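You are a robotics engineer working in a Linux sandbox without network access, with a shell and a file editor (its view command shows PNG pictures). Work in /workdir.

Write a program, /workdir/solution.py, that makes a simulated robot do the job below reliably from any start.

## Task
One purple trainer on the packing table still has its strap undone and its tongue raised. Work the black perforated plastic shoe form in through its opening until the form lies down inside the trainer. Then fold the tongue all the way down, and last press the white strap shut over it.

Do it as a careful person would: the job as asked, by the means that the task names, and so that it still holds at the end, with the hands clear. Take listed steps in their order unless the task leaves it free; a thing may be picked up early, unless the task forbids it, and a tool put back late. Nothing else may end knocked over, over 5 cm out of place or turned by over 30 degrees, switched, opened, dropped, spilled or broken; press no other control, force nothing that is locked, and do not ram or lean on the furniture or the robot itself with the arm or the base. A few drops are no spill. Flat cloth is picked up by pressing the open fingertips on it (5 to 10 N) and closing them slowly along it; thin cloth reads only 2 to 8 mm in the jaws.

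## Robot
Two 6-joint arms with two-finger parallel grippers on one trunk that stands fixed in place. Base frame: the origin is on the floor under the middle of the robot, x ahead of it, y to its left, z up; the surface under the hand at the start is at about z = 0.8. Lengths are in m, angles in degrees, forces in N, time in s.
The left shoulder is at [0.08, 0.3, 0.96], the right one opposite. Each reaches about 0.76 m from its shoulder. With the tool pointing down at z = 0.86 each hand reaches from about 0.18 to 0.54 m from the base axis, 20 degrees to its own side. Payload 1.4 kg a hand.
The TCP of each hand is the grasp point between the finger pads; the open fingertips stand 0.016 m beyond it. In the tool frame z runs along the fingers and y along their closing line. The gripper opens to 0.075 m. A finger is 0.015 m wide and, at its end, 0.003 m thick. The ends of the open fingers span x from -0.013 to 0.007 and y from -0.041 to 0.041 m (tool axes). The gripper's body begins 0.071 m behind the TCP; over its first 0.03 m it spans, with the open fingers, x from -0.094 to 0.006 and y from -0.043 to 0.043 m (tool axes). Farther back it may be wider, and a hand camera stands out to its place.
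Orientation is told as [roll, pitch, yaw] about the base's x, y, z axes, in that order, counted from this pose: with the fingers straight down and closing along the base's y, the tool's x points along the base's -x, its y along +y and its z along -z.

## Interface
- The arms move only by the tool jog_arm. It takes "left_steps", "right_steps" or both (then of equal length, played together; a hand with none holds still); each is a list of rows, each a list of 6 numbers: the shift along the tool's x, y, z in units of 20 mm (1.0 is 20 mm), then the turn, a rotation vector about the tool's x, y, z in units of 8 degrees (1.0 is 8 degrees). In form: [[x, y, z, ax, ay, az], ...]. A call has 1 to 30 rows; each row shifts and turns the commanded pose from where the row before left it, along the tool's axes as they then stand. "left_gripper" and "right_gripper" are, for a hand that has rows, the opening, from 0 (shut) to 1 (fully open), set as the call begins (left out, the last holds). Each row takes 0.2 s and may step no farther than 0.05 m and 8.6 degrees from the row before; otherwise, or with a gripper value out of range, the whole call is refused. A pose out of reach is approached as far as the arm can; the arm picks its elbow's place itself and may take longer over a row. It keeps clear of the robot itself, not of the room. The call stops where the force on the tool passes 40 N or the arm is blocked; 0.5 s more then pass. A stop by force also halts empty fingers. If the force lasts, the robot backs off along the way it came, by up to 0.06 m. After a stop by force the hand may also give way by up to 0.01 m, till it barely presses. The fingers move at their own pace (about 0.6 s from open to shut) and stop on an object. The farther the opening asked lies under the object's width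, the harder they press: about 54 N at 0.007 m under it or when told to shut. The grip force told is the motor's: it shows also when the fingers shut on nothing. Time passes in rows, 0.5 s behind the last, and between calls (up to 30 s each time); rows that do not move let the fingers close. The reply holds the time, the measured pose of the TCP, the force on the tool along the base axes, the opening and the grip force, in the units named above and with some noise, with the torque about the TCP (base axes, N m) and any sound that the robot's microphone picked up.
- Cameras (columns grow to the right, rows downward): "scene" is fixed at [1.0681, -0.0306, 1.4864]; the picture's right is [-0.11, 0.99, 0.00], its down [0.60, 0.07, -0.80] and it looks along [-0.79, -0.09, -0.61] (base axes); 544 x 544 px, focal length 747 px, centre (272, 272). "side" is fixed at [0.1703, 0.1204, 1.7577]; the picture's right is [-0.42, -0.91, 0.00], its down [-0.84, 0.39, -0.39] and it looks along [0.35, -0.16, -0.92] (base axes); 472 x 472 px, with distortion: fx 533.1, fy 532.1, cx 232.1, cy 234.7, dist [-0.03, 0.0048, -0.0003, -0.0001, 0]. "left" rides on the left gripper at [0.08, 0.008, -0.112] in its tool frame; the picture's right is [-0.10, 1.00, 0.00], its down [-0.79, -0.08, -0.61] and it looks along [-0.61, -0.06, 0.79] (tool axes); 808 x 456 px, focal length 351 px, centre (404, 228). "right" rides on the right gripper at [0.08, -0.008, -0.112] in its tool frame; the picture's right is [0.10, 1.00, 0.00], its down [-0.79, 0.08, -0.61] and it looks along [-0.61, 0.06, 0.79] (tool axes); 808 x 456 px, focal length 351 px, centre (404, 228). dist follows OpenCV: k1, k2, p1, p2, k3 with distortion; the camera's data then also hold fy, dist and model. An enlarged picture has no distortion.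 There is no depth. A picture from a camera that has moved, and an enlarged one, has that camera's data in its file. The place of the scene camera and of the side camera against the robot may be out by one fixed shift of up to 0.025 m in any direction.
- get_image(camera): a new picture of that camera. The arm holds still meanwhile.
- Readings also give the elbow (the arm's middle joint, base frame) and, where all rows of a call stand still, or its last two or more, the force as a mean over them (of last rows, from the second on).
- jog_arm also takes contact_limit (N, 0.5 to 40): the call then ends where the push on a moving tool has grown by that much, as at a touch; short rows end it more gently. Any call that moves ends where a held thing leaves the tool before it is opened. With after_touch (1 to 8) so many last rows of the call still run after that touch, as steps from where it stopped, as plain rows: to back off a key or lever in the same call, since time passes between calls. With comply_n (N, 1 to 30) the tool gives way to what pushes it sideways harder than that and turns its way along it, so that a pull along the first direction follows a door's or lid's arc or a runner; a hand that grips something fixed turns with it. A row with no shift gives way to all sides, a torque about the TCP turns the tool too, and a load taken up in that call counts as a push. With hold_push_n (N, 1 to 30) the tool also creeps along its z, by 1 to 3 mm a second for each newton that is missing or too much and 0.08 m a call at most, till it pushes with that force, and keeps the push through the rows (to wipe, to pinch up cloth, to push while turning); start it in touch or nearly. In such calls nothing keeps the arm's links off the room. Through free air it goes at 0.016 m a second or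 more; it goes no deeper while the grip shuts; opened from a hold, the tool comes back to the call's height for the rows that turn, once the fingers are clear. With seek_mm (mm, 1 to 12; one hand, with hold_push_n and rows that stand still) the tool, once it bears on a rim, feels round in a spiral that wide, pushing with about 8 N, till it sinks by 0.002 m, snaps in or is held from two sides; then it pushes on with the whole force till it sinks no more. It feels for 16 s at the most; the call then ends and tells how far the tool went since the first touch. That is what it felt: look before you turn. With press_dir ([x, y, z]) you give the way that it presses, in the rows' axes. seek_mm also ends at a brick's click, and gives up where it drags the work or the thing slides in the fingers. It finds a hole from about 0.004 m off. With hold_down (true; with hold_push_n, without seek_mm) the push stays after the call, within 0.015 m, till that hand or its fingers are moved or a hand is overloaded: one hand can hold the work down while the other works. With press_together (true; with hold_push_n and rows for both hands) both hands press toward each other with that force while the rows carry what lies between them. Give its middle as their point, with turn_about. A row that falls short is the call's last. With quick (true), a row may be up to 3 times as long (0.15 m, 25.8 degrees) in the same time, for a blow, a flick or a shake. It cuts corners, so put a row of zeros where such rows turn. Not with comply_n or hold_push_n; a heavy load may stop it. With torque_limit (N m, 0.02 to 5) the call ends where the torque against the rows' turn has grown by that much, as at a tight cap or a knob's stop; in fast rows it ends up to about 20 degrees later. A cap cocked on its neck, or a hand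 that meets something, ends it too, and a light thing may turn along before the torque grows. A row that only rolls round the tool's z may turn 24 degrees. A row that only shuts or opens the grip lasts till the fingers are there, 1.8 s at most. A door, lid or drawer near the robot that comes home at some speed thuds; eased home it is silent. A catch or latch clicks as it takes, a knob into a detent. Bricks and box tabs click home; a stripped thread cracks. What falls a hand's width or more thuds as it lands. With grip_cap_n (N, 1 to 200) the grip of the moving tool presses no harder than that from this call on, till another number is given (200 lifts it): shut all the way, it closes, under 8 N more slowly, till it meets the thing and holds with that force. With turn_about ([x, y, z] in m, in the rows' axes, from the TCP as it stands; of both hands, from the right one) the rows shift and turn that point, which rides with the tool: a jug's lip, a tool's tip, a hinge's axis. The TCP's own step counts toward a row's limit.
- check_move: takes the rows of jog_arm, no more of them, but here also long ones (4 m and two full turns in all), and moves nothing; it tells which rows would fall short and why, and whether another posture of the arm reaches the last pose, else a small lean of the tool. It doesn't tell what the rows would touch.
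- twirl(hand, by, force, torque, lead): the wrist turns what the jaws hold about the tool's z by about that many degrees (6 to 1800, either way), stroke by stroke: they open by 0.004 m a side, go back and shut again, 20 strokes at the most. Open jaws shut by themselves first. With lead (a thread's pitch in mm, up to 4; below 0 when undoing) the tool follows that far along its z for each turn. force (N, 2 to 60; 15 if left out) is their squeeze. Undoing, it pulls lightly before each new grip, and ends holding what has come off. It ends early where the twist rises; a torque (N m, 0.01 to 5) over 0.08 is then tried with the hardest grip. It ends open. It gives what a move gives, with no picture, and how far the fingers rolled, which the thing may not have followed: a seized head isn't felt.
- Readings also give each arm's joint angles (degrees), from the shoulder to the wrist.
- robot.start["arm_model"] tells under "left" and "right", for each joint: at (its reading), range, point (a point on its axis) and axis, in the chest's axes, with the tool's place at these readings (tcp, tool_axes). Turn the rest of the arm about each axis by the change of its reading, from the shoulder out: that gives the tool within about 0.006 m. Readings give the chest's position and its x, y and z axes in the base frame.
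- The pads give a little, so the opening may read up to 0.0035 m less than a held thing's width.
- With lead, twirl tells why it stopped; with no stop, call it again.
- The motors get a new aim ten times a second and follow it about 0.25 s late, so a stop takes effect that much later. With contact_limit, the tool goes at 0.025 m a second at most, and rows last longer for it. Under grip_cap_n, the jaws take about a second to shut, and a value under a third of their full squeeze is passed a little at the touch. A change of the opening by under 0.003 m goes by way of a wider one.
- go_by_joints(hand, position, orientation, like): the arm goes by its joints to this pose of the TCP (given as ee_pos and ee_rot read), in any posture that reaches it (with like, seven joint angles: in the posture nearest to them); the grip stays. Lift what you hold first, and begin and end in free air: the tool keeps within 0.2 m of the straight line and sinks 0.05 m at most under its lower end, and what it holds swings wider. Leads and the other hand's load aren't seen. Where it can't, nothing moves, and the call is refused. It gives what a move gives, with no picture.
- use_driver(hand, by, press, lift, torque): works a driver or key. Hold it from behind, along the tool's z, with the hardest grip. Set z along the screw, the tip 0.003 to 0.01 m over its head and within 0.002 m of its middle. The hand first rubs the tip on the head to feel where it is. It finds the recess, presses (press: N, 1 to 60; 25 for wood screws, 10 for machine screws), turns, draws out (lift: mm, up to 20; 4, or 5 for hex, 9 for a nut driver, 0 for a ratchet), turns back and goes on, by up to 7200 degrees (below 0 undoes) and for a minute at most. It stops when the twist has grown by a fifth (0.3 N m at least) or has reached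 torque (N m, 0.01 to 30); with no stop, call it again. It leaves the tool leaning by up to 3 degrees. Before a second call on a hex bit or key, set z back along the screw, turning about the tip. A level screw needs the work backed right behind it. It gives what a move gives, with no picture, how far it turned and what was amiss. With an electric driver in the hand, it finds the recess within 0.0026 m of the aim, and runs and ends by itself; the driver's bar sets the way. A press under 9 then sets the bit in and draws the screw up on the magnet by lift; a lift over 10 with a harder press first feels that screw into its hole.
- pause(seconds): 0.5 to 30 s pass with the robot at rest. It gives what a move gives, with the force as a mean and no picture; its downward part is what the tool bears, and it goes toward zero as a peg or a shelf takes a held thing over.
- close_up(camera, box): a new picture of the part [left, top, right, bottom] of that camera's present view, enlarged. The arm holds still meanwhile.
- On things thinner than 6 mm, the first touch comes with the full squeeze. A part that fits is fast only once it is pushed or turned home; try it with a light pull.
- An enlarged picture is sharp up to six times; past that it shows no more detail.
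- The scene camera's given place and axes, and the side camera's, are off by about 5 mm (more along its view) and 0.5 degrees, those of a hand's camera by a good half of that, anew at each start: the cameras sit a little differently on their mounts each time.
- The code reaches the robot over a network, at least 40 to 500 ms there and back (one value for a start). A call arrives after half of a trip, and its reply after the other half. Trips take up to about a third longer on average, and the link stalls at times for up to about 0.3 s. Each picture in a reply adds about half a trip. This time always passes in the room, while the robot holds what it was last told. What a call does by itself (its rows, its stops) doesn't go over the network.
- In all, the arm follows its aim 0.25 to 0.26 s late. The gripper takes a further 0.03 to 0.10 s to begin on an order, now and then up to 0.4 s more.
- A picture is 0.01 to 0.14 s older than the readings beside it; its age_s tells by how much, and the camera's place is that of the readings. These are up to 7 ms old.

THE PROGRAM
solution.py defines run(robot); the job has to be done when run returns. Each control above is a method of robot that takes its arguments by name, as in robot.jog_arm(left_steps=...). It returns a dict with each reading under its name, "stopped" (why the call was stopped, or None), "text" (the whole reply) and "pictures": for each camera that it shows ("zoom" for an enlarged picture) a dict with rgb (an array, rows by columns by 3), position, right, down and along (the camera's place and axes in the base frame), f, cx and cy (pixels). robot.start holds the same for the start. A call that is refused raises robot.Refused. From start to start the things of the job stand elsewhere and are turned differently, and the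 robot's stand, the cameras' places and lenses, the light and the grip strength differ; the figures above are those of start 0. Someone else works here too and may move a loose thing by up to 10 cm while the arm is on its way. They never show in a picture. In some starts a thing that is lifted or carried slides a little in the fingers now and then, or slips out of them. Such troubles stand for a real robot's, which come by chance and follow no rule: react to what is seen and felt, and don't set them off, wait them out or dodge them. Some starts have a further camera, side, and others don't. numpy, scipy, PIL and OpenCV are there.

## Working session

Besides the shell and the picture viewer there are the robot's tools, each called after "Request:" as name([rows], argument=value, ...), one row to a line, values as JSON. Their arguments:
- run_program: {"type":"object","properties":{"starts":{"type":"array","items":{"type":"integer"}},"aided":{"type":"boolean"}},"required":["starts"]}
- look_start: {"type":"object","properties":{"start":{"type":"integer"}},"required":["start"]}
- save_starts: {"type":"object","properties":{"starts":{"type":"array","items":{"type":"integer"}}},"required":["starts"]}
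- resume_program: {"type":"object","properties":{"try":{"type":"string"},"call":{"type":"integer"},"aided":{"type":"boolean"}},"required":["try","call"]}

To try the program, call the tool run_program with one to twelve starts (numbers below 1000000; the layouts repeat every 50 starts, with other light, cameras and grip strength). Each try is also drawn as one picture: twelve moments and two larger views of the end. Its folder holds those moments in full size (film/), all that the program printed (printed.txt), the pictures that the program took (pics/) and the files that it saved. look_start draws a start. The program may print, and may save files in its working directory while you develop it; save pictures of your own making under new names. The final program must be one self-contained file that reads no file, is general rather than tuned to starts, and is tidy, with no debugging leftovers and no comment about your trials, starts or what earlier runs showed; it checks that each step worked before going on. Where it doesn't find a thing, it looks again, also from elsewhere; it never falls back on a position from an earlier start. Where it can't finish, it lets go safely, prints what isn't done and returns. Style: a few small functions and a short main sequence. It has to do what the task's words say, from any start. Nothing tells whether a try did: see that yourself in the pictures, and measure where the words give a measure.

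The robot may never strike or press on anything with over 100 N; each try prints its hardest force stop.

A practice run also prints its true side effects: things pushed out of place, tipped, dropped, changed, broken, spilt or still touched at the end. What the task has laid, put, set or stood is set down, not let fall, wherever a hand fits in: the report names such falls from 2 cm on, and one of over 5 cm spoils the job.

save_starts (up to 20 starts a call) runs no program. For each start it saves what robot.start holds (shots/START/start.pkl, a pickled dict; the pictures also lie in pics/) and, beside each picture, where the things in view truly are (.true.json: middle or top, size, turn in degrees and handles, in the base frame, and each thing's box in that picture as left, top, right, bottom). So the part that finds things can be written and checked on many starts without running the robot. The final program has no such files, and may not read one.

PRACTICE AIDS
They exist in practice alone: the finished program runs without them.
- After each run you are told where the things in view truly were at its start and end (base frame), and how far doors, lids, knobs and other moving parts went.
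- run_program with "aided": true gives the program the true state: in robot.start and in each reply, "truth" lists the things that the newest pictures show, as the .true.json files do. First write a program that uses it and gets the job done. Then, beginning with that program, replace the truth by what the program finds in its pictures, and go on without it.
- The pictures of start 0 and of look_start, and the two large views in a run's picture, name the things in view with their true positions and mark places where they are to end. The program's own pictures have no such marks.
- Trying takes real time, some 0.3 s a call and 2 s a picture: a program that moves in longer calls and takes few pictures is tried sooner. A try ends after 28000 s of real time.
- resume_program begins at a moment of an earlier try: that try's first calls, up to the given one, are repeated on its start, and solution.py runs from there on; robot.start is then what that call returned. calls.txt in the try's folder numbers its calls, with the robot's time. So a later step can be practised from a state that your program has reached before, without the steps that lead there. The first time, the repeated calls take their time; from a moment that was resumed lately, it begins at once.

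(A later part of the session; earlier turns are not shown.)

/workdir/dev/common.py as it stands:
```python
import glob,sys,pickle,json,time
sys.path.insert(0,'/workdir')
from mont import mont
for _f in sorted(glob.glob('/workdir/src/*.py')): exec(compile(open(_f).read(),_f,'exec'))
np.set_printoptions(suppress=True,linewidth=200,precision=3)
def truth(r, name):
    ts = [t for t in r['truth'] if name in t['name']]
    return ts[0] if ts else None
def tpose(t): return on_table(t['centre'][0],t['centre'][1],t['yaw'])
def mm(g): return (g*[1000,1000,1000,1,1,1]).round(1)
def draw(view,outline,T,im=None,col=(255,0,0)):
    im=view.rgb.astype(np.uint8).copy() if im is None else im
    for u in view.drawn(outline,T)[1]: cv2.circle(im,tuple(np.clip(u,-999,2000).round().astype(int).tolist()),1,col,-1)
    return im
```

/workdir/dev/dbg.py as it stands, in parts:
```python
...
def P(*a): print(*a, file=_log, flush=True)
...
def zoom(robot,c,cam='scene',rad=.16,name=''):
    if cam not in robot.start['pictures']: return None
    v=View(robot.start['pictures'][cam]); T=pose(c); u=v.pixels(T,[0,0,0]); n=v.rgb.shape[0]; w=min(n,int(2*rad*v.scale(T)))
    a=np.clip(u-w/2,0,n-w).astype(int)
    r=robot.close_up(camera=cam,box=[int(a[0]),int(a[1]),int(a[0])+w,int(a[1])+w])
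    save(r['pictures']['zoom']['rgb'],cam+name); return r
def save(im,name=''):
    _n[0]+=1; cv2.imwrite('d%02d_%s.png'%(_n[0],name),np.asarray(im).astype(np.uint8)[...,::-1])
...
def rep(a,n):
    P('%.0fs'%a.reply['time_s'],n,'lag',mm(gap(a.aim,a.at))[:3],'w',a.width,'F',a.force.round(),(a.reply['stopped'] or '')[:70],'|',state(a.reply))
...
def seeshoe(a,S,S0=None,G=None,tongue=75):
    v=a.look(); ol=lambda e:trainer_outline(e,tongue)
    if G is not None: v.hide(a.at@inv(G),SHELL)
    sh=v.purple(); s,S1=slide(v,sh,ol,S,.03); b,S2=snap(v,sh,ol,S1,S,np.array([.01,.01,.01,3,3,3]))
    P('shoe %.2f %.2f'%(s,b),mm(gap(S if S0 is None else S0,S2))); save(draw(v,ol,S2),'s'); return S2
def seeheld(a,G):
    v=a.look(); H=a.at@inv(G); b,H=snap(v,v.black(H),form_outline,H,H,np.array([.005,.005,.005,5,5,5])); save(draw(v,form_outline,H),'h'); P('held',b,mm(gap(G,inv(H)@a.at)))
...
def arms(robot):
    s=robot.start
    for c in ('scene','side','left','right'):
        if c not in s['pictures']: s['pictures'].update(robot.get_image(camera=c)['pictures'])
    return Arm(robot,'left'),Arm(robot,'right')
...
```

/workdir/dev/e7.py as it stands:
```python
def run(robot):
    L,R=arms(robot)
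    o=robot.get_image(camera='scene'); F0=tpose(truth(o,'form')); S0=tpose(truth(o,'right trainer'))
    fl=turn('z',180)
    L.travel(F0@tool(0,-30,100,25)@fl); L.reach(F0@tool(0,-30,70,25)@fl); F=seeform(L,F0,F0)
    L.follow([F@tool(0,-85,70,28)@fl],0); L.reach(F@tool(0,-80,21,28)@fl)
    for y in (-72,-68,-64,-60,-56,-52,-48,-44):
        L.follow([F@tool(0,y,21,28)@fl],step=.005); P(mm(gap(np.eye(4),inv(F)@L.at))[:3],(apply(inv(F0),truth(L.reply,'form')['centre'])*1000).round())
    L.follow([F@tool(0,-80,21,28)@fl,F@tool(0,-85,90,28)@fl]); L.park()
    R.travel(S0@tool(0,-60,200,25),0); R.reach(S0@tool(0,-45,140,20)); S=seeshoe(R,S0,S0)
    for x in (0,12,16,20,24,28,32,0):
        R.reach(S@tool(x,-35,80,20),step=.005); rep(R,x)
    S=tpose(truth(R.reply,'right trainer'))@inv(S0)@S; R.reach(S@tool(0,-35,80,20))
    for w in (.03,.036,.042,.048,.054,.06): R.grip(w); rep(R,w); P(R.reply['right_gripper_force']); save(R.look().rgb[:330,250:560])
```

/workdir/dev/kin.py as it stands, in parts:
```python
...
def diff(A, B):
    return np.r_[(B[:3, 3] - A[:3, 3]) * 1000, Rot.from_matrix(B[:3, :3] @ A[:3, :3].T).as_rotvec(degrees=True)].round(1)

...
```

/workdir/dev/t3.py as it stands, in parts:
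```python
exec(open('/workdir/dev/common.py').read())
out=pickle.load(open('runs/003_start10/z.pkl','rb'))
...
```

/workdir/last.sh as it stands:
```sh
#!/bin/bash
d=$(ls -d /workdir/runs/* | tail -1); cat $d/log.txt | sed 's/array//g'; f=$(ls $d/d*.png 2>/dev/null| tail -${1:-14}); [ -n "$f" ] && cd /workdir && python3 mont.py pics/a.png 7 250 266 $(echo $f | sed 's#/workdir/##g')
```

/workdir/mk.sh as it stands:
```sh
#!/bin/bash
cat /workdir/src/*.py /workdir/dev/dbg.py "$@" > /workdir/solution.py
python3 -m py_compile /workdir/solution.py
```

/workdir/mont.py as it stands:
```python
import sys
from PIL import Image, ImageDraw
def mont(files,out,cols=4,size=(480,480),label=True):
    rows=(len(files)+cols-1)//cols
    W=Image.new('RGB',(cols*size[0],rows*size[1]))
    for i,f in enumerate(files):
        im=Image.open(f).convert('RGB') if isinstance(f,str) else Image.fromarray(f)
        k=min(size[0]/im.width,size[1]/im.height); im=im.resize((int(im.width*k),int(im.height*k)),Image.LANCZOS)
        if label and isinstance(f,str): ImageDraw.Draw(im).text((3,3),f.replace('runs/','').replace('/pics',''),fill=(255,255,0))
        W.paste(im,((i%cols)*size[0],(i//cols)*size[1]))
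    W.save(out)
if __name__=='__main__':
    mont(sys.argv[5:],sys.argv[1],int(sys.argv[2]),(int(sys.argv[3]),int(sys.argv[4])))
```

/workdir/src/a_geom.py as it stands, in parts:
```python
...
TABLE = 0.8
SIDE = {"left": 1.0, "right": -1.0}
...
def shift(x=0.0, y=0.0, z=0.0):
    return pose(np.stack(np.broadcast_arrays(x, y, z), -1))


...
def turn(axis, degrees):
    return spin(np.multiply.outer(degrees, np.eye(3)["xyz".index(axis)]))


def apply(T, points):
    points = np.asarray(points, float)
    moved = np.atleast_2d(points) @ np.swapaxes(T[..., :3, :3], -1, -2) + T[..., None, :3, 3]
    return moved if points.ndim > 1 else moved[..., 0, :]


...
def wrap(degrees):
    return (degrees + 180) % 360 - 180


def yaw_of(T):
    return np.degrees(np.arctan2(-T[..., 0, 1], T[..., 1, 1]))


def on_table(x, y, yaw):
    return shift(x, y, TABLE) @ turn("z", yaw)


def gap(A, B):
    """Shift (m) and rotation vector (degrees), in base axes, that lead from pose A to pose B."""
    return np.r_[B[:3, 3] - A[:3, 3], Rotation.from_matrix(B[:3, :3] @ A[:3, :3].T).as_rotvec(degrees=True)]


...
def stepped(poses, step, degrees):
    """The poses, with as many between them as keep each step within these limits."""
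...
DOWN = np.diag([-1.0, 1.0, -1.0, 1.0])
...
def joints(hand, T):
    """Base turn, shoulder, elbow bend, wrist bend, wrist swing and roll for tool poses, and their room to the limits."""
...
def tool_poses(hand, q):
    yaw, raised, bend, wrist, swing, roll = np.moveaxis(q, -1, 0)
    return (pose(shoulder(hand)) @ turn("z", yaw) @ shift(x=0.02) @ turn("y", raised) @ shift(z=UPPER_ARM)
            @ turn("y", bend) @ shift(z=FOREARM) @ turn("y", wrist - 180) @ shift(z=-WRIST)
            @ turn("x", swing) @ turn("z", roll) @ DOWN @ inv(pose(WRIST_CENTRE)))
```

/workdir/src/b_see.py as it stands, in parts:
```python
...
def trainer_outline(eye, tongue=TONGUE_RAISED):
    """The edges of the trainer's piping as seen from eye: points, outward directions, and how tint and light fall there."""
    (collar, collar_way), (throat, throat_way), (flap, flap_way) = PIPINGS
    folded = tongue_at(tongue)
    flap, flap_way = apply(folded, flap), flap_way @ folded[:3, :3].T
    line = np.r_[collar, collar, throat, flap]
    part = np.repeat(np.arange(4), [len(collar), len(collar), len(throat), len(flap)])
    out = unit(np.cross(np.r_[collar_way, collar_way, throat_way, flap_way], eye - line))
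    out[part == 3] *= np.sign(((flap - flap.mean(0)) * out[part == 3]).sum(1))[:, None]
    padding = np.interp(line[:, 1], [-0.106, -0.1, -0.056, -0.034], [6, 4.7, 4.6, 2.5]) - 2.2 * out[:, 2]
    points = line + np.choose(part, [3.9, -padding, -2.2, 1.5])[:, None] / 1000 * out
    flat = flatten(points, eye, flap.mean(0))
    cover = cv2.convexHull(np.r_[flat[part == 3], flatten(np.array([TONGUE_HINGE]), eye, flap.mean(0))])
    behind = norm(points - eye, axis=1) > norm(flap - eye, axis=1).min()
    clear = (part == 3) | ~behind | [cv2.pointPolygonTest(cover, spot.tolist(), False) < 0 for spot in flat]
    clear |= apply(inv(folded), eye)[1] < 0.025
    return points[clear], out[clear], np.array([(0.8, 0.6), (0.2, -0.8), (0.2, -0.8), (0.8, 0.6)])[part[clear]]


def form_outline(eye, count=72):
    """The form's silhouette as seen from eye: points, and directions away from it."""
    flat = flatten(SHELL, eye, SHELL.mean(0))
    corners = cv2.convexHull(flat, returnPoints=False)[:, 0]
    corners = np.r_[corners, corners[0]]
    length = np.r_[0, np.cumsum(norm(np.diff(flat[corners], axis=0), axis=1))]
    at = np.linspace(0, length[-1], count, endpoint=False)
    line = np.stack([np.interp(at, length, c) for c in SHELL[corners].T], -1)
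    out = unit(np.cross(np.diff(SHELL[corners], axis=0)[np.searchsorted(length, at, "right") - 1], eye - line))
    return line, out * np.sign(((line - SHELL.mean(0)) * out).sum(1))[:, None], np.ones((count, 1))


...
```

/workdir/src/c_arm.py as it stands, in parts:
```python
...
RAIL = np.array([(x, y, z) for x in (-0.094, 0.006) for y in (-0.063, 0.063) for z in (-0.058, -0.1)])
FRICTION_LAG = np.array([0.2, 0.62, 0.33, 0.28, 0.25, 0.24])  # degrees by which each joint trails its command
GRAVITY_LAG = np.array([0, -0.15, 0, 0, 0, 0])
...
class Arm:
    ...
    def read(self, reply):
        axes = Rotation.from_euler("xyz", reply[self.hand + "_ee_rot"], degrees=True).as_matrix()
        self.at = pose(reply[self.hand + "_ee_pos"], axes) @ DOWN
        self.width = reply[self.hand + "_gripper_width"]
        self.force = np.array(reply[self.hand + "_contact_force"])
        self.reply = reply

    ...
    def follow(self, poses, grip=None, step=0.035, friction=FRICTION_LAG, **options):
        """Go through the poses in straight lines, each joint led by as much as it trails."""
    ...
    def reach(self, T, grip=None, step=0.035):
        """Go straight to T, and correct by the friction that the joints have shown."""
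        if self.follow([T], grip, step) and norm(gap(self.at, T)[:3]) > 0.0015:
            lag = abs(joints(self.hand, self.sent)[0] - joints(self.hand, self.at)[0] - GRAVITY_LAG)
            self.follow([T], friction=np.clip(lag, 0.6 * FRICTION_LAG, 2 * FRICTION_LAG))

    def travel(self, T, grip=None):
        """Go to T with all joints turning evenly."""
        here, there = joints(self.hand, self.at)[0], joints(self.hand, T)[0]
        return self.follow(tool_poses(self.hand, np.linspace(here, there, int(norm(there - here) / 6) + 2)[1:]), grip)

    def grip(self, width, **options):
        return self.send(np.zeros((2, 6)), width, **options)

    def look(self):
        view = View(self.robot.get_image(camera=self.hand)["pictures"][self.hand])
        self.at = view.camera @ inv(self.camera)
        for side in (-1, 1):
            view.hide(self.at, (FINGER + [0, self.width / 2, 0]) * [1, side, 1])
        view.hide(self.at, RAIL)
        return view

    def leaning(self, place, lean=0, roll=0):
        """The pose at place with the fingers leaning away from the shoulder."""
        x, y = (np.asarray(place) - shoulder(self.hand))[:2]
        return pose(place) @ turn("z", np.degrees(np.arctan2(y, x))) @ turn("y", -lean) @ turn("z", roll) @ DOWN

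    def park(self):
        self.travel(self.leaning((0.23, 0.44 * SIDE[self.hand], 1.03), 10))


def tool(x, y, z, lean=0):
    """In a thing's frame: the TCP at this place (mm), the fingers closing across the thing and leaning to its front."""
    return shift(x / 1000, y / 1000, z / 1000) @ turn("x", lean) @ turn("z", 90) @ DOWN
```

```bash
cd /workdir && python3 - <<'E'
s=open('src/c_arm.py').read()
i=s.index('    def travel'); j=s.index('    def grip')
s=s[:i]+'''    def travel(self, T, grip=None, pace=6):
        """Go up, across above everything on the table, and down to T."""
        here, there = joints(self.hand, self.at)[0], joints(self.hand, T)[0]
        q = np.linspace(here, there, int(norm(there - here) / 15) + 2)
        for _ in range(4):
            q[:, 1] -= 110 * np.maximum(CLEAR - apply(tool_poses(self.hand, q), HAND)[..., 2].min(1), 0)
        q = np.r_[[here], q, [there]]
        length = np.r_[0, np.cumsum(norm(np.diff(q, axis=0) * [2, 2, 2, 1, 1, 1], axis=1))]
        at = np.linspace(0, length[-1], int(length[-1] / pace) + 2)[1:]
        return self.follow(tool_poses(self.hand, np.stack([np.interp(at, length, c) for c in q.T], -1)), grip)

    def above(self, T, height):
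        """T, lifted by about this height by the shoulder alone."""
        return tool_poses(self.hand, joints(self.hand, T)[0] - [0, 115 * height, 0, 0, 0, 0])

'''+s[j:]
i=s.index('    def leaning')
s=s[:i]+'''    def park(self):
        self.travel(tool_poses(self.hand, np.array([40 * SIDE[self.hand], -10, 95, 80, 0, 0])))


def tool(x, y, z, lean=0, about=180, tilt=0):
    """A tool pose in a thing's frame, with the fingertips at x, y, z (mm) and closing across the thing.

    The fingers lean away from the hand's camera, which is at the thing's back (about 0) or front (180); tilt is sideways.
    """
    return (shift(x / 1000, y / 1000, z / 1000) @ turn("y", tilt) @ turn("z", about) @ turn("x", lean)
            @ turn("z", 90) @ DOWN @ shift(0.002, 0, -0.016))


'''
s=s.replace("FRICTION_LAG = np","""HAND = np.r_[[(x, y * (0.9 - z / 50), z) for z in range(-48, 17, 8) for x in range(6, int(1.25 * z) - 32, -10) for y in (-24, 0, 24)],
             np.mgrid[-94:7:10, -45:46:15, -160:-55:20].reshape(3, -1).T,  # body
             np.mgrid[10:101:15, -24:25:16, -135:-99:35].reshape(3, -1).T] / 1000  # camera
CLEAR = TABLE + 0.2
FRICTION_LAG = np""",1)
open('src/c_arm.py','w').write(s)
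E
cat > src/d_plan.py <<'E'
# ---------------------------------------------------------------- choosing grips

TRAINER_BOX = ((-55, -125, 0), (55, 125, 115))  # mm, with a margin
HEEL_BOX = ((-25, -120, 0), (25, -88, 106))
RAISED_BOXES = (((-34, 18, 0), (34, 58, 141)), ((-96, -16, 60), (-58, 22, 182)))  # tongue, strap
SHUT_BOXES = (((-24, -30, 0), (24, 40, 100)),)


def touches(T, boxes):
    """Whether the hand at the poses T reaches into any of the boxes."""
    points = 1000 * apply(T, HAND)
    return np.any([((points > low) & (points < high)).all(-1).any(-1) for low, high in boxes], 0)


def form_grips():
    """Grips across the form's widest part, and what each costs."""
    lean, about, tilt = np.mgrid[-20:41:10, 0:181:180, -20:21:5].reshape(3, -1)
    height = 8 * abs(np.sin(np.radians(lean))) + 36 * abs(np.sin(np.radians(tilt)))
    return tool(0, 3, height, lean, about, tilt), (lean / 30) ** 2 + (tilt / 5) ** 2


def trainer_grips(boxes):
    """Pinches of either side of the collar, and what each costs."""
    lean, about, tilt, side = np.mgrid[0:51:10, 0:181:180, -18:31:6, -1:2:2].reshape(4, -1)
    grips = tool(28 * side, -56 + about / 18, 62, lean, about - 6 * side, tilt * side)
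    free = ~touches(grips, (HEEL_BOX, *boxes))
    return grips[free], (((lean - 25) / 20) ** 2 + (tilt / 8) ** 2)[free]


def plan_carry(hand, start, goal, hub, grips, cost):
    """The grip, and the thing's path, that get it farthest from start toward goal; it is turned at hub."""
    plans = []
    spare = wrap(yaw_of(goal) - yaw_of(start))
    for angle in (spare, spare - np.copysign(360, spare)):
        turning = on_table(hub[0, 3], hub[1, 3], yaw_of(start) + np.linspace(0, angle, 4))
        path = stepped([flat(start), *turning, goal], 0.015, 6)
        room = joints(hand, path @ inv(path[0]) @ start @ grips[:, None])[1]
        good = np.cumprod(room > 8, 1)
        price = 100 * (len(path) - good.sum(1)) + cost + len(path) / 20 + 20 / np.where(good, room, 99).min(1)
        plans += [(price[k], grips[k], path[:good[k].sum()]) for k in np.flatnonzero(good[:, 1])]
    return min(plans, key=lambda plan: plan[0], default=(np.inf, None, None))


E
python3 - <<'E'
s=open('/workdir/src/a_geom.py').read()
s=s.replace('''def gap(A, B):''','''def flat(T):
    return on_table(T[0, 3], T[1, 3], yaw_of(T))


def gap(A, B):''')
open('/workdir/src/a_geom.py','w').write(s)
s=open('/workdir/src/b_see.py').read()
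s=s.replace("flat = flatten","seen = flatten").replace("np.r_[flat[part","np.r_[seen[part").replace("for spot in flat]","for spot in seen]").replace("convexHull(flat,","convexHull(seen,").replace("np.diff(flat[corners]","np.diff(seen[corners]")
open('/workdir/src/b_see.py','w').write(s)
exec(open('/workdir/dev/common.py').read())
print(len(HAND), tool_poses('left',np.array([40,-10,95,80,0,0]))[:3,3])
WORK=on_table(.525,-.225,95); 
tg,tc=trainer_grips(RAISED_BOXES); sg,sc=trainer_grips(SHUT_BOXES); fg,fc=form_grips(); print(len(tg),len(sg),len(fg))
G=tool(0,-3,2,-15)
for yaw in (20,32,45,-135,-148,-160): print(yaw,joints('right',on_table(.48,-.045,yaw)@G))
def desc(G): 
    if G is None: return None
    return '%+d %4s lean %3.0f tilt %3.0f'%(np.sign(G[0,3]),'toe' if G[1,0]>0 else 'heel',np.degrees(np.arcsin(-G[2,0])),np.degrees(np.arcsin(G[2,1])))
for i in range(20):
    s=pickle.load(open(f'/workdir/shots/{i}/start.pkl','rb'))
    tr=sum([json.load(open(f)) if isinstance(json.load(open(f)),list) else json.load(open(f))['things'] for f in glob.glob(f'/workdir/shots/{i}/pics/*.true.json')],[])
    S,F=tpose(truth({'truth':tr},'right trainer')),tpose(truth({'truth':tr},'form'))
    t=time.time()
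    a=plan_carry('right',S,WORK,WORK,tg,tc); b=plan_carry('right',WORK,S,WORK,sg,sc)
    c=min((plan_carry('left',F,on_table(.48,-.045,y),on_table(.5,.12,0),fg,fc) for y in (32,-148)),key=lambda p:p[0])
    print(i,*['| %6.1f %s'%(p[0],desc(p[1])) for p in (a,b,c)],'%.2f'%(time.time()-t))
E
```

```text
680 [0.248 0.458 0.999]
66 44 126
20 (array([ 20.612,  55.853,  49.569,  74.414,  14.999, -90.634]), np.float64(27.286117468417046))
32 (array([ 20.816,  63.053,  35.756,  84.166,  14.709, -78.432]), np.float64(17.534482424561617))
45 (array([ 21.504,  76.532,   9.106, 100.46 ,  13.731, -65.769]), np.float64(1.2403073839021488))
-135 (array([ 41.9  ,  54.567,  52.006,  72.597, -14.978,  93.209]), np.float64(24.790766206633393))
-148 (array([ 41.76 ,  62.057,  37.685,  82.859, -14.778,  79.903]), np.float64(18.841040148837095))
-160 (array([ 41.188,  72.412,  17.366,  95.753, -13.965,  68.134]), np.float64(5.914698266762275))
0 |    1.6 +1  toe lean  30 tilt   0 |    inf None |    2.1 +1  toe lean  20 tilt   0 0.03
1 | 1305.4 +1 heel lean  11 tilt  -6 |    inf None |    2.6 +1  toe lean  20 tilt   0 0.03
2 | 1404.5 +1 heel lean  11 tilt  -6 |    inf None |    2.3 +1  toe lean  20 tilt   0 0.03
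3 |    4.2 +1  toe lean  19 tilt   6 |    inf None |    2.7 -1 heel lean  20 tilt   0 0.03
4 |    inf None |    inf None |    2.7 +1  toe lean  30 tilt   0 0.03
5 |    inf None |    inf None |    2.8 -1 heel lean  30 tilt   0 0.03
6 | 1205.0 +1 heel lean  11 tilt  -6 |    inf None |    4.0 -1 heel lean  40 tilt   0 0.03
7 |    4.0 +1  toe lean  19 tilt   6 |    inf None |    4.6 -1 heel lean  40 tilt   0 0.03
8 |    2.8 +1  toe lean  19 tilt   6 |    inf None |    4.0 +1  toe lean  40 tilt   0 0.03
9 | 1205.9 +1 heel lean  11 tilt  -6 |    inf None |    3.0 -1 heel lean  20 tilt   0 0.03
10 | 1204.9 +1 heel lean  11 tilt  -6 |    inf None |    2.6 +1  toe lean  20 tilt   0 0.03
11 | 1305.1 +1 heel lean  11 tilt  -6 |    inf None |    2.5 +1  toe lean  20 tilt   0 0.03
12 |    2.2 +1  toe lean  30 tilt  -6 |    inf None |    2.5 -1 heel lean  20 tilt   0 0.03
13 |    1.0 +1  toe lean  30 tilt   0 |    inf None |    8.8 +1  toe lean  39 tilt -10 0.03
14 |    1.8 +1  toe lean  30 tilt   0 |    inf None |    7.1 -1  toe lean  20 tilt  10 0.03
15 | 1304.7 +1 heel lean  11 tilt  -6 |    inf None |    4.9 +1  toe lean  30 tilt  -5 0.03
16 |    1.3 +1  toe lean  30 tilt   0 |    inf None |    2.7 +1  toe lean  20 tilt   0 0.02
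17 |    2.0 +1  toe lean  30 tilt   0 |    inf None |    2.9 -1 heel lean  20 tilt   0 0.02
18 |    1.0 +1  toe lean  30 tilt   0 |    inf None |    2.7 +1  toe lean  20 tilt   0 0.02
19 |    2.4 +1  toe lean  30 tilt   0 |    inf None |    2.7 +1  toe lean  20 tilt   0 0.02
```

```bash
cd /workdir && python3 - <<'E'
s=open('src/c_arm.py').read()
s=s.replace("[(x, y * (0.9 - z / 50), z) for z in range(-48, 17, 8) for x in range(6, int(1.25 * z) - 32, -10) for y in (-24, 0, 24)],",
"[(x, y * (21 - z / 4), z) for z in range(-48, 17, 8) for x in np.linspace(6, z - 26, 6) for y in (-1, 0, 1)],").replace("-160:-55:20]","-152:-51:20]")
open('src/c_arm.py','w').write(s)
s=open('src/d_plan.py').read()
s=s.replace("HEEL_BOX = ((-25, -120, 0), (25, -88, 106))\n","")
s=s.replace("(((-34, 18, 0), (34, 58, 141)), ((-96","(((-32, 24, 0), (32, 58, 130)), ((-96").replace("((-24, -30, 0), (24, 40, 100))","((-24, -28, 0), (24, 40, 96))")
i=s.index("def trainer_grips"); j=s.index("def plan_carry")
s=s[:i]+'''def trainer_grips(boxes):
    """Pinches of the collar, from one side round the heel to the other, and what each costs."""
    lean, about, tilt, at = np.mgrid[0:51:10, 0:181:180, -18:19:6, 0:5].reshape(4, -1)
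    x, y, z, facing, dislike = np.array([(-26, -60, 62, 6, 0), (-11, -95, 80, 45, 6), (0, -98, 82, 90, 3),
                                         (11, -95, 80, 135, 6), (26, -60, 62, 174, 0)])[at].T
    grips = tool(x, y, z, lean, about + facing, tilt)
    free = ~touches(grips, boxes) & ((lean < 45) | (dislike > 0))
    return grips[free], (((lean - 20) / 15) ** 2 + (tilt / 6) ** 2 + dislike)[free]


'''+s[j:]
open('src/d_plan.py','w').write(s)
s=open('src/c_arm.py').read()
s=s.replace('turn("y", tilt) @ turn("z", about) @ turn("x", lean)','turn("z", about) @ turn("y", tilt) @ turn("x", lean)')
open('src/c_arm.py','w').write(s)
E
cat > dev/t4.py <<'E'
exec(open('/workdir/dev/common.py').read())
tg,tc=trainer_grips(RAISED_BOXES); sg,sc=trainer_grips(SHUT_BOXES); fg,fc=form_grips(); print(len(tg),len(sg),len(fg))
def desc(G): return '%s%d/%d'%('side' if G[1,3]>-.08 else 'heel' if abs(G[1,1])>.9 else 'corner',round(np.degrees(np.arctan2(-G[2,0],-G[2,2]))),round(np.degrees(np.arcsin(G[2,1]))))
def sim(A,B,hub,g,c):
    o=[]
    for _ in range(4):
        p=plan_carry('right',A,B,hub,g,c)
        if p[1] is None: return o+['FAIL']
        o.append(desc(p[1])); A=p[2][-1]
        if norm(gap(A,B)/([.015]*3+[10]*3))<1: return o
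    return o+['STUCK']
for i in range(20):
    tr=sum([json.load(open(f)) if isinstance(json.load(open(f)),list) else json.load(open(f))['things'] for f in glob.glob(f'/workdir/shots/{i}/pics/*.true.json')],[])
    S=tpose(truth({'truth':tr},'right trainer'))
    W=on_table(.525,-.225,98+np.clip(wrap(yaw_of(S)-98),-25,25))
    print(i,round(yaw_of(S)),sim(S,W,W,tg,tc),sim(W,S,W,sg,sc))
E
python3 dev/t4.py
```

```text
302 356 126
0 160 ['side30/0'] ['side30/0']
1 -111 ['heel40/6'] ['heel40/6']
2 -50 ['heel40/-6'] ['heel40/-6']
3 -6 ['side20/6'] ['side20/0']
4 89 ['FAIL'] ['corner50/-18']
5 16 ['heel40/-6'] ['side30/12']
6 -48 ['heel40/-6'] ['heel40/-6']
7 12 ['side20/-6'] ['side20/0']
8 10 ['side20/6'] ['side20/0']
9 -137 ['corner30/0'] ['corner30/0']
10 -11 ['heel40/-6'] ['side10/12']
11 -90 ['heel40/6'] ['heel40/6']
12 145 ['side30/-6'] ['side30/-6']
13 90 ['side30/0'] ['side30/0']
14 118 ['side30/0'] ['side30/0']
15 -62 ['heel40/-6'] ['heel40/-6']
16 57 ['side30/0'] ['side20/0']
17 119 ['side40/-18'] ['corner50/0']
18 69 ['side30/0'] ['side20/0']
19 127 ['side40/-18'] ['corner50/0']
```

```bash
cd /workdir && cat > dev/e8.py <<'E'
def now(robot,name):
    for c in ('side','scene'):
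        t=truth(robot.get_image(camera=c),name)
        if t: return tpose(t)
def approach(robot,a,name,plan,see,width):
    for _ in range(3):
        A=now(robot,name); _,G,path=plan(A)
        a.travel(a.above(A@G,.05),width)
        if norm(gap(A,now(robot,name))[:3])<.005: break
    B=see(a,A,A); a.reach(a.above(B@G,.03)); B=see(a,B,A)
    a.follow([a.above(B@G,.018),B@G],step=.005); rep(a,'at '+name)
    return A,B,G,path
def carry(robot,a,name,plan,see,width,cap,lift):
    A,B,G,path=approach(robot,a,name,plan,see,width)
    a.grip(0,grip_cap_n=cap); a.grip(None); rep(a,'gripped'); save(a.look().rgb[:330,250:560])
    G=inv(A)@a.at
    a.follow([*(shift(z=lift)@path@G),path[-1]@G],step=.02); rep(a,'moved'); P(path[-1][:2,3],yaw_of(path[-1])); save(a.look().rgb[:330,250:560])
    a.grip(width); a.park()
def run(robot):
    L,R=arms(robot); L.park(); R.park()
    carry(robot,L,'form',lambda F:min((plan_carry('left',F,on_table(.48,-.045,y),on_table(.5,.12,0),*form_grips()) for y in (22,-138)),key=lambda p:p[0]),seeform,.07,5,.006)
    S=now(robot,'right trainer'); W=on_table(.525,-.235,98+np.clip(wrap(yaw_of(S)-98),-20,20))
    carry(robot,R,'right trainer',lambda S:plan_carry('right',S,W,W,*trainer_grips(RAISED_BOXES)),seeshoe,.036,20,.002)
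    G=tool(0,0,1,-15)
    approach(robot,R,'form',lambda F:(0,G,0),seeform,.07)
    R.grip(0,grip_cap_n=8); R.grip(None); rep(R,'gripped')
    S0=now(robot,'right trainer')
    def at(ny,nz,p): return shift(0,ny/1e3,nz/1e3)@turn('x',-p)@shift(y=-.053)@G
    R.travel(S0@tool(0,-35,165,28),pace=4); rep(R,'over')
    if R.width<.04: return
    seeheld(R,G); S=seeshoe(R,S0,S0,G)
    R.reach(S@at(-42,94,52)); S=seeshoe(R,S,S0,G); R.reach(S@at(-42,94,52))
    for d in (0,20,35,45,55,65,75,85):
        T=at(-42+.616*d,94-.788*d,52)
        ok=R.follow([S@T],step=.004)
        rep(R,(apply(T@inv(G),[0,0,.018])*1000).round()); save(R.look().rgb[:330,250:560])
        if not ok: break
    R.grip(.057); rep(R,'open'); save(R.look().rgb[:330,250:560])
    R.follow([S@tool(0,-25,130,30)],step=.008); rep(R,'out')
    zoom(robot,S0[:3,3]+[.03,0,.07],rad=.1); save(R.look().rgb[:330,250:560],'out')
E
./mk.sh dev/e8.py
```

```text
(no output)
```

Request:
run_program(starts=[18,11], aided=true)

```text
start 18: the program ran to its end; ended at 120 s after 77 calls; force stops 0; side effects: shoe p was pushed out of place; shoe p outer is still touched; shoe p inner is still touched; picture: runs/017_start18/film.png
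truly, at the start (base frame, m): small shoe form middle [0.505, 0.146, 0.818], turned 133.0 degrees; small purple right trainer middle [0.539, -0.231, 0.852], turned 69.0 degrees; shoe tongue middle [0.508, -0.219, 0.903], turned to 75.0 degrees (shut 0.0, open 75.0); hook-and-loop strap middle [0.515, -0.286, 0.882], turned to 88.0 degrees (shut 0.0, open 88.0); strap end middle [0.507, -0.305, 0.936], turned to 70.4 degrees (shut 0.0, open 70.0); inner side of the collar middle [0.56, -0.269, 0.871], turned to -0.0 degrees (shut 0.0, open 28.0); outer side of the collar middle [0.58, -0.216, 0.871], turned to -0.0 degrees (shut 0.0, open 28.0); check card middle [0.68, 0.14, 0.8], turned -88.0 degrees; outer side of the collar middle [0.715, -0.429, 0.871], turned to -0.0 degrees (shut 0.0, open 28.0); inner side of the collar middle [0.72, -0.485, 0.871], turned to -0.0 degrees (shut 0.0, open 28.0); strap end middle [0.752, -0.423, 0.869], turned to -0.0 degrees (shut 0.0, open 70.0); shoe tongue middle [0.747, -0.455, 0.879], turned to -0.0 degrees (shut 0.0, open 75.0); small purple left trainer middle [0.751, -0.455, 0.852], turned -86.0 degrees; top drawer middle [0.612, 0.53, 0.661], slid to 0.0 (shut 0.0, open 0.415); crepe rubber block middle [0.66, 0.01, 0.81], turned -78.0 degrees; shoe box middle [0.81, -0.21, 0.855], turned -180.0 degrees
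truly, at the end (base frame, m): small shoe form middle [0.591, -0.187, 0.809], turned -101.0 degrees; small purple right trainer middle [0.517, -0.241, 0.908], turned 82.0 degrees; shoe tongue middle [0.492, -0.238, 0.963], turned to 75.0 degrees (shut 0.0, open 75.0); hook-and-loop strap middle [0.51, -0.301, 0.937], turned to 88.0 degrees (shut 0.0, open 88.0); outer side of the collar middle [0.558, -0.211, 0.922], turned to 28.0 degrees (shut 0.0, open 28.0); inner side of the collar middle [0.549, -0.278, 0.922], turned to 16.1 degrees (shut 0.0, open 28.0); strap end middle [0.514, -0.323, 0.99], turned to 70.4 degrees (shut 0.0, open 70.0); outer side of the collar middle [0.715, -0.429, 0.871], turned to -0.0 degrees (shut 0.0, open 28.0); strap end middle [0.752, -0.423, 0.869], turned to -0.0 degrees (shut 0.0, open 70.0); shoe box middle [0.81, -0.21, 0.855], turned -180.0 degrees; shoe tongue middle [0.747, -0.455, 0.879], turned to -0.0 degrees (shut 0.0, open 75.0); crepe rubber block middle [0.66, 0.01, 0.81], turned -78.0 degrees; inner side of the collar middle [0.72, -0.485, 0.871], turned to -0.0 degrees (shut 0.0, open 28.0); small purple left trainer middle [0.751, -0.455, 0.852], turned -86.0 degrees; hook-and-loop strap middle [0.755, -0.472, 0.883], turned to -0.0 degrees (shut 0.0, open 88.0); nail brush middle [0.78, 0.02, 0.816], turned -10.0 degrees
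truly, parts that move: shoe tongue turns from 0 (shut) to 75 (open) degrees: 75 at the start, 75 to 75 on the way, 75 at the end; hook-and-loop strap turns from 0 (shut) to 88 (open) degrees: 88 at the start, 88 to 88 on the way, 88 at the end; strap end turns from 0 (shut) to 70 (open) degrees: 70.4 at the start, 70.4 to 70.4 on the way, 70.4 at the end; inner side of the collar turns from 0 (shut) to 28 (open) degrees: -0 at the start, -0 to -0 on the way, -0 at the end; outer side of the collar turns from 0 (shut) to 28 (open) degrees: -0 at the start, -0 to -0 on the way, -0 at the end; outer side of the collar turns from 0 (shut) to 28 (open) degrees: -0 at the start, -0 to -0 on the way, -0 at the end; inner side of the collar turns from 0 (shut) to 28 (open) degrees: -0 at the start, -0 to -0 on the way, -0 at the end; strap end turns from 0 (shut) to 70 (open) degrees: -0 at the start, -0 to -0 on the way, -0 at the end

start 11: the program ran to its end; ended at 133 s after 79 calls; force stops 0; side effects: shoe p was pushed out of place; picture: runs/017_start11/film.png
truly, at the start (base frame, m): small shoe form middle [0.529, 0.102, 0.818], turned 89.0 degrees; small purple right trainer middle [0.565, -0.19, 0.852], turned -90.0 degrees; shoe tongue middle [0.598, -0.191, 0.903], turned to 75.0 degrees (shut 0.0, open 75.0); hook-and-loop strap middle [0.568, -0.131, 0.882], turned to 88.0 degrees (shut 0.0, open 88.0); outer side of the collar middle [0.531, -0.219, 0.871], turned to -0.0 degrees (shut 0.0, open 28.0); inner side of the collar middle [0.531, -0.162, 0.871], turned to -0.0 degrees (shut 0.0, open 28.0); strap end middle [0.569, -0.11, 0.936], turned to 70.4 degrees (shut 0.0, open 70.0); check card middle [0.78, 0.19, 0.8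], turned -88.0 degrees; crepe rubber block middle [0.76, 0.06, 0.81], turned -78.0 degrees
truly, at the end (base frame, m): small shoe form middle [0.499, -0.227, 0.868], turned 106.0 degrees; small purple right trainer middle [0.496, -0.228, 0.852], turned 104.0 degrees; shoe tongue middle [0.464, -0.235, 0.903], turned to 75.0 degrees (shut 0.0, open 75.0); hook-and-loop strap middle [0.508, -0.287, 0.882], turned to 87.9 degrees (shut 0.0, open 88.0); strap end middle [0.512, -0.306, 0.936], turned to 70.3 degrees (shut 0.0, open 70.0); inner side of the collar middle [0.536, -0.248, 0.871], turned to 4.4 degrees (shut 0.0, open 28.0); outer side of the collar middle [0.522, -0.191, 0.871], turned to 3.9 degrees (shut 0.0, open 28.0); outer side of the collar middle [0.815, -0.379, 0.871], turned to -0.0 degrees (shut 0.0, open 28.0); strap end middle [0.852, -0.373, 0.869], turned to -0.0 degrees (shut 0.0, open 70.0); shoe tongue middle [0.847, -0.405, 0.879], turned to -0.0 degrees (shut 0.0, open 75.0); small purple left trainer middle [0.851, -0.405, 0.852], turned -86.0 degrees; crepe rubber block middle [0.76, 0.06, 0.81], turned -78.0 degrees; shoe box middle [0.91, -0.16, 0.855], turned -180.0 degrees
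truly, parts that move: shoe tongue turns from 0 (shut) to 75 (open) degrees: 75 at the start, 75 to 75 on the way, 75 at the end; hook-and-loop strap turns from 0 (shut) to 88 (open) degrees: 88 at the start, 87.9 to 88 on the way, 87.9 at the end; outer side of the collar turns from 0 (shut) to 28 (open) degrees: -0 at the start, -0 to -0 on the way, -0 at the end; inner side of the collar turns from 0 (shut) to 28 (open) degrees: -0 at the start, -0 to 13.6 on the way, 4.4 at the end; strap end turns from 0 (shut) to 70 (open) degrees: 70.4 at the start, 70.4 to 70.4 on the way, 70.4 at the end; shoe tongue turns from 0 (shut) to 75 (open) degrees: 75 at the start, 75 to 75 on the way, 75 at the end; outer side of the collar turns from 0 (shut) to 28 (open) degrees: -0 at the start, -0 to 8.5 on the way, 8.4 at the end; strap end turns from 0 (shut) to 70 (open) degrees: 70.4 at the start, 70.4 to 70.4 on the way, 70.4 at the end
```

```bash
cd /workdir; cat runs/017_start11/log.txt; ./last.sh 21
```

```text
form 0.80 1.00 [-0.2  2.5 -1.   0.4  0.8  0.5]
form 0.95 0.96 [1.4 2.7 0.1 1.2 1.8 0.8]
25s at form lag [-0.2  0.9  0.7] w 0.07 F [-7.  2. -0.]  | shoe [0.565, -0.19, 0.852] -90.0 t0 form [-292.  -36.   18.] y179 t0 [0.799, 0.836]
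28s gripped lag [1.1 0.6 0.3] w 0.0509 F [ 0. -1.  1.]  | shoe [0.565, -0.19, 0.852] -90.0 t0 form [-292.  -35.   18.] y179 t0 [0.799, 0.836]
35s moved lag [0.2 0.2 3.1] w 0.0509 F [ 1. -0.  2.]  | shoe [0.565, -0.19, 0.852] -90.0 t0 form [-141.  -83.   20.] y112 t2 [0.8, 0.84]
[ 0.48  -0.045] 22.0
shoe 0.90 0.77 [ 4.6  3.5  4.2  1.2 -0.8  1.7]
shoe 0.81 0.75 [ 4.6  0.8  4.   1.4 -0.8  1.3]
59s at right trainer lag [ 1.8 -0.1  6.1] w 0.036 F [-4.  1.  0.]  | shoe [0.565, -0.19, 0.852] -90.0 t0 form [-141.  -84.   18.] y112 t0 [0.799, 0.836]
63s gripped lag [4.6 6.4 8.9] w 0.0158 F [ 3. -0.  4.]  | shoe [0.571, -0.214, 0.852] -107.0 t0 form [-131. -134.   18.] y129 t0 [0.799, 0.836]
72s moved lag [-4.9 -3.9  0.8] w 0.014 F [-0. -0.  1.]  | shoe [0.503, -0.225, 0.852] 102.0 t0 form [177. -15.  18.] y-80 t0 [0.799, 0.836]
[ 0.525 -0.235] 118.00000000000001
form 0.74 0.74 [-2.8  4.7  6.5  0.  -0.2  0.9]
form 0.83 0.78 [-3.1  5.8  6.3  0.5 -0.8  1.3]
98s at form lag [ 0.8 -1.   1.8] w 0.0698 F [-1. -1.  2.]  | shoe [0.503, -0.225, 0.852] 102.0 t0 form [177. -15.  18.] y-80 t0 [0.799, 0.836]
102s gripped lag [-1.2 -2.  -1.6] w 0.0518 F [-4. -1.  1.]  | shoe [0.503, -0.225, 0.852] 102.0 t0 form [176. -13.  18.] y-80 t1 [0.8, 0.837]
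111s over lag [-1.2 -0.9 -4.7] w 0.0518 F [-3.  0. -0.]  | shoe [0.503, -0.225, 0.852] 102.0 t0 form [  0. -24. 173.] y-1 t41 [0.924, 1.022]
held 0.8780487804878049 [ 0.9  3.9  1.3 -0.3  0.7 -0.5]
shoe 0.34 0.44 [-1.3 -1.9  2.3  0.4 -0.2  0.9]
shoe 0.43 0.69 [-1.2 -2.5  2.9  0.8 -1.6  2. ]
116s [ -0. -60. 147.] lag [-1.4  0.4 -2.4] w 0.0518 F [-0.  0. -1.]  | shoe [0.503, -0.225, 0.852] 102.0 t0 form [ -0. -55. 149.] y1 t52 [0.895, 1.002]
118s [ -0. -48. 131.] lag [-0.1 -0.  -3.1] w 0.0518 F [5. 1. 1.]  | shoe [0.503, -0.225, 0.852] 102.0 t0 form [ -0. -44. 132.] y1 t52 [0.879, 0.986]
120s [ -0. -39. 119.] lag [-1.   0.1 -1.9] w 0.0518 F [5. 0. 1.]  | shoe [0.503, -0.225, 0.852] 102.0 t0 form [ -0. -35. 121.] y1 t52 [0.868, 0.975]
121s [ -0. -33. 111.] lag [1.8 1.3 1.5] w 0.0518 F [5. 1. 0.]  | shoe [0.503, -0.225, 0.852] 102.0 t0 form [  0. -32. 117.] y1 t52 [0.863, 0.97] ci 1.1
123s [ -0. -27. 104.] lag [3.5 1.5 3.4] w 0.0517 F [6. 2. 0.]  | shoe [0.503, -0.225, 0.852] 102.0 t0 form [  0. -29. 113.] y1 t44 [0.862, 0.963] co 2.5 ci 4.4
125s [ -0. -20.  96.] lag [3.8 1.5 5.2] w 0.0517 F [4. 3. 2.]  | shoe [0.503, -0.225, 0.852] 102.0 t0 form [ -1. -24. 107.] y1 t43 [0.857, 0.957] co 3.3 ci 6.4
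126s [ -0. -14.  88.] lag [ 8.8  2.3 12.5] w 0.0517 F [4. 1. 3.]  | shoe [0.503, -0.225, 0.852] 102.0 t0 form [ -1. -23. 107.] y1 t44 [0.856, 0.957] co 2.7 ci 7.1
129s [-0. -8. 80.] lag [4.8 1.8 5.4] w 0.045 F [-0.  0.  2.]  | shoe [0.503, -0.225, 0.852] 102.0 t0 form [ -0. -19.  80.] y2 t80 [0.825, 0.936] co 8.5 ci 11.1
130s open lag [5.2 2.3 5.9] w 0.0549 F [0. 1. 2.]  | shoe [0.504, -0.228, 0.852] 103.0 t0 form [-2.  1. 69.] y12 t105 [0.811, 0.927] co 22.7 ci 13.6
132s out lag [-1.6  0.9 -0.5] w 0.0574 F [-5. -0. -2.]  | shoe [0.496, -0.228, 0.852] 104.0 t0 form [ 0. -3. 68.] y2 t108 [0.812, 0.925] co 3.9 ci 4.4
form 0.81 0.95 [-0.3  1.7 -6.5 -0.4  1.3 -2.4]
form 1.00 0.92 [ 0.4  2.5 -6.6  0.1  2.  -2.2]
25s at form lag [-0.3  1.2  4.5] w 0.07 F [-4.  0.  1.]  | shoe [0.539, -0.231, 0.852] 69.0 t0 form [340. 167.  18.] y64 t0 [0.799, 0.836]
28s gripped lag [1.  0.7 4.6] w 0.0528 F [-0. -1.  2.]  | shoe [0.539, -0.231, 0.852] 69.0 t0 form [339. 166.  18.] y64 t0 [0.799, 0.837]
37s moved lag [-0.4 -0.4  4.5] w 0.0528 F [ 1. -1.  2.]  | shoe [0.539, -0.231, 0.852] 69.0 t0 form [150. 121.  21.] y-47 t3 [0.8, 0.842]
[ 0.48  -0.045] 22.0
shoe 0.57 0.88 [ 8.9  6.5  3.5 -1.  -2.7 -3.8]
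shoe 0.68 0.75 [11.6  5.8  3.1 -1.  -3.6 -3.9]
61s at right trainer lag [-0.7 -2.2  0.9] w 0.036 F [-4. -1.  0.]  | shoe [0.539, -0.231, 0.852] 69.0 t0 form [147. 122.  18.] y-47 t0 [0.799, 0.836]
65s gripped lag [ 1.  -2.1 -1.2] w 0.007 F [-5. -1.  1.]  | shoe [0.539, -0.238, 0.852] 73.0 t0 form [162. 113.  18.] y-51 t0 [0.799, 0.836] co 16.9
67s moved lag [ 0.2 -0.8 -0.2] w 0.007 F [7. 1. 2.]  | shoe [0.527, -0.244, 0.852] 81.0 t0 form [184.  79.  18.] y-59 t0 [0.799, 0.836] co 16.9
[ 0.525 -0.235] 78.0
form 0.80 0.87 [ 2.6  0.8 -2.1 -0.7 -0.6 -2. ]
form 0.83 0.81 [ 1.7  2.1 -1.5 -1.4 -0.8 -1.9]
91s at form lag [-1.3 -0.7  1.8] w 0.07 F [-4. -2.  1.]  | shoe [0.527, -0.244, 0.852] 81.0 t0 form [184.  79.  18.] y-59 t0 [0.799, 0.836]
94s gripped lag [-2.6 -1.4 -0.7] w 0.0531 F [-3. -1.  2.]  | shoe [0.527, -0.244, 0.852] 81.0 t0 form [184.  81.  18.] y-59 t0 [0.8, 0.836]
100s over lag [0. 0. 0.] w 0.0429 F [ 1. -0.  1.] stopped in row 26 (right hand): the held thing left the tool; the comm | shoe [0.527, -0.244, 0.852] 81.0 t0 form [ 56. -56.  13.] y-180 t152 [0.778, 0.849]
held 0.14705882352941177 [ 2.9  3.1  0.8  0.1  0.1 -0.4]
shoe 0.68 0.84 [ 2.4 -0.1  3.8 -0.3 -1.5 -4.2]
shoe 0.45 0.75 [ 7.3  5.3  4.8 -0.4 -2.4 -4.4]
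105s [ -0. -60. 147.] lag [-1.   0.5 -1.8] w 0.0 F [-5. -1. -2.]  | shoe [0.527, -0.244, 0.852] 81.0 t0 form [ 56. -56.  13.] y-180 t153 [0.778, 0.848]
107s [ -0. -48. 131.] lag [-0.6  1.1 -2. ] w 0.0 F [6. 1. 2.]  | shoe [0.527, -0.244, 0.852] 81.0 t0 form [ 56. -56.  13.] y-180 t153 [0.778, 0.848]
108s [ -0. -39. 119.] lag [-1.8 -0.  -1.7] w 0.0 F [6. 1. 1.]  | shoe [0.527, -0.244, 0.852] 81.0 t0 form [ 56. -56.  13.] y-180 t153 [0.778, 0.848]
109s [ -0. -33. 111.] lag [-2.4  0.9 -1.7] w 0.0 F [7. 0. 1.]  | shoe [0.527, -0.244, 0.852] 81.0 t0 form [ 56. -56.  13.] y-180 t153 [0.778, 0.848]
111s [ -0. -27. 104.] lag [-0.6  1.1 -1.8] w 0.0 F [ 7.  1. -1.]  | shoe [0.527, -0.244, 0.852] 81.0 t0 form [ 56. -56.  13.] y-180 t153 [0.778, 0.848]
112s [ -0. -20.  96.] lag [-2.2  1.  -1.2] w 0.0 F [5. 0. 1.]  | shoe [0.527, -0.244, 0.852] 81.0 t0 form [ 56. -56.  13.] y-180 t153 [0.778, 0.848]
114s [ -0. -14.  88.] lag [-1.8  1.2 -1.2] w 0.0 F [6. 1. 0.]  | shoe [0.527, -0.244, 0.852] 81.0 t0 form [ 56. -56.  13.] y-180 t153 [0.778, 0.848]
115s [-0. -8. 80.] lag [-0.4  0.6 -0.6] w 0.0 F [5. 0. 0.]  | shoe [0.527, -0.244, 0.852] 81.0 t0 form [ 56. -56.  13.] y-180 t153 [0.778, 0.848]
117s open lag [1.  0.8 2.2] w 0.0561 F [ 4.  1. -0.]  | shoe [0.526, -0.245, 0.852] 81.0 t0 form [ 59. -57.  13.] y-180 t156 [0.778, 0.848] co 28.0 ci 15.6
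119s out lag [-5.3  1.  -8.2] w 0.0563 F [-11.  -1.  -4.]  | shoe [0.517, -0.241, 0.907] 82.0 t8 form [ 64. -66.   9.] y177 t169 [0.781, 0.837] co 28.0 ci 16.1
```

```bash
cd /workdir; python3 mont.py pics/a.png 7 250 266 $(ls runs/017_start11/d*.png | sed -n '7,8p;12,24p'| tail -14)
```

```text
(no output)
```

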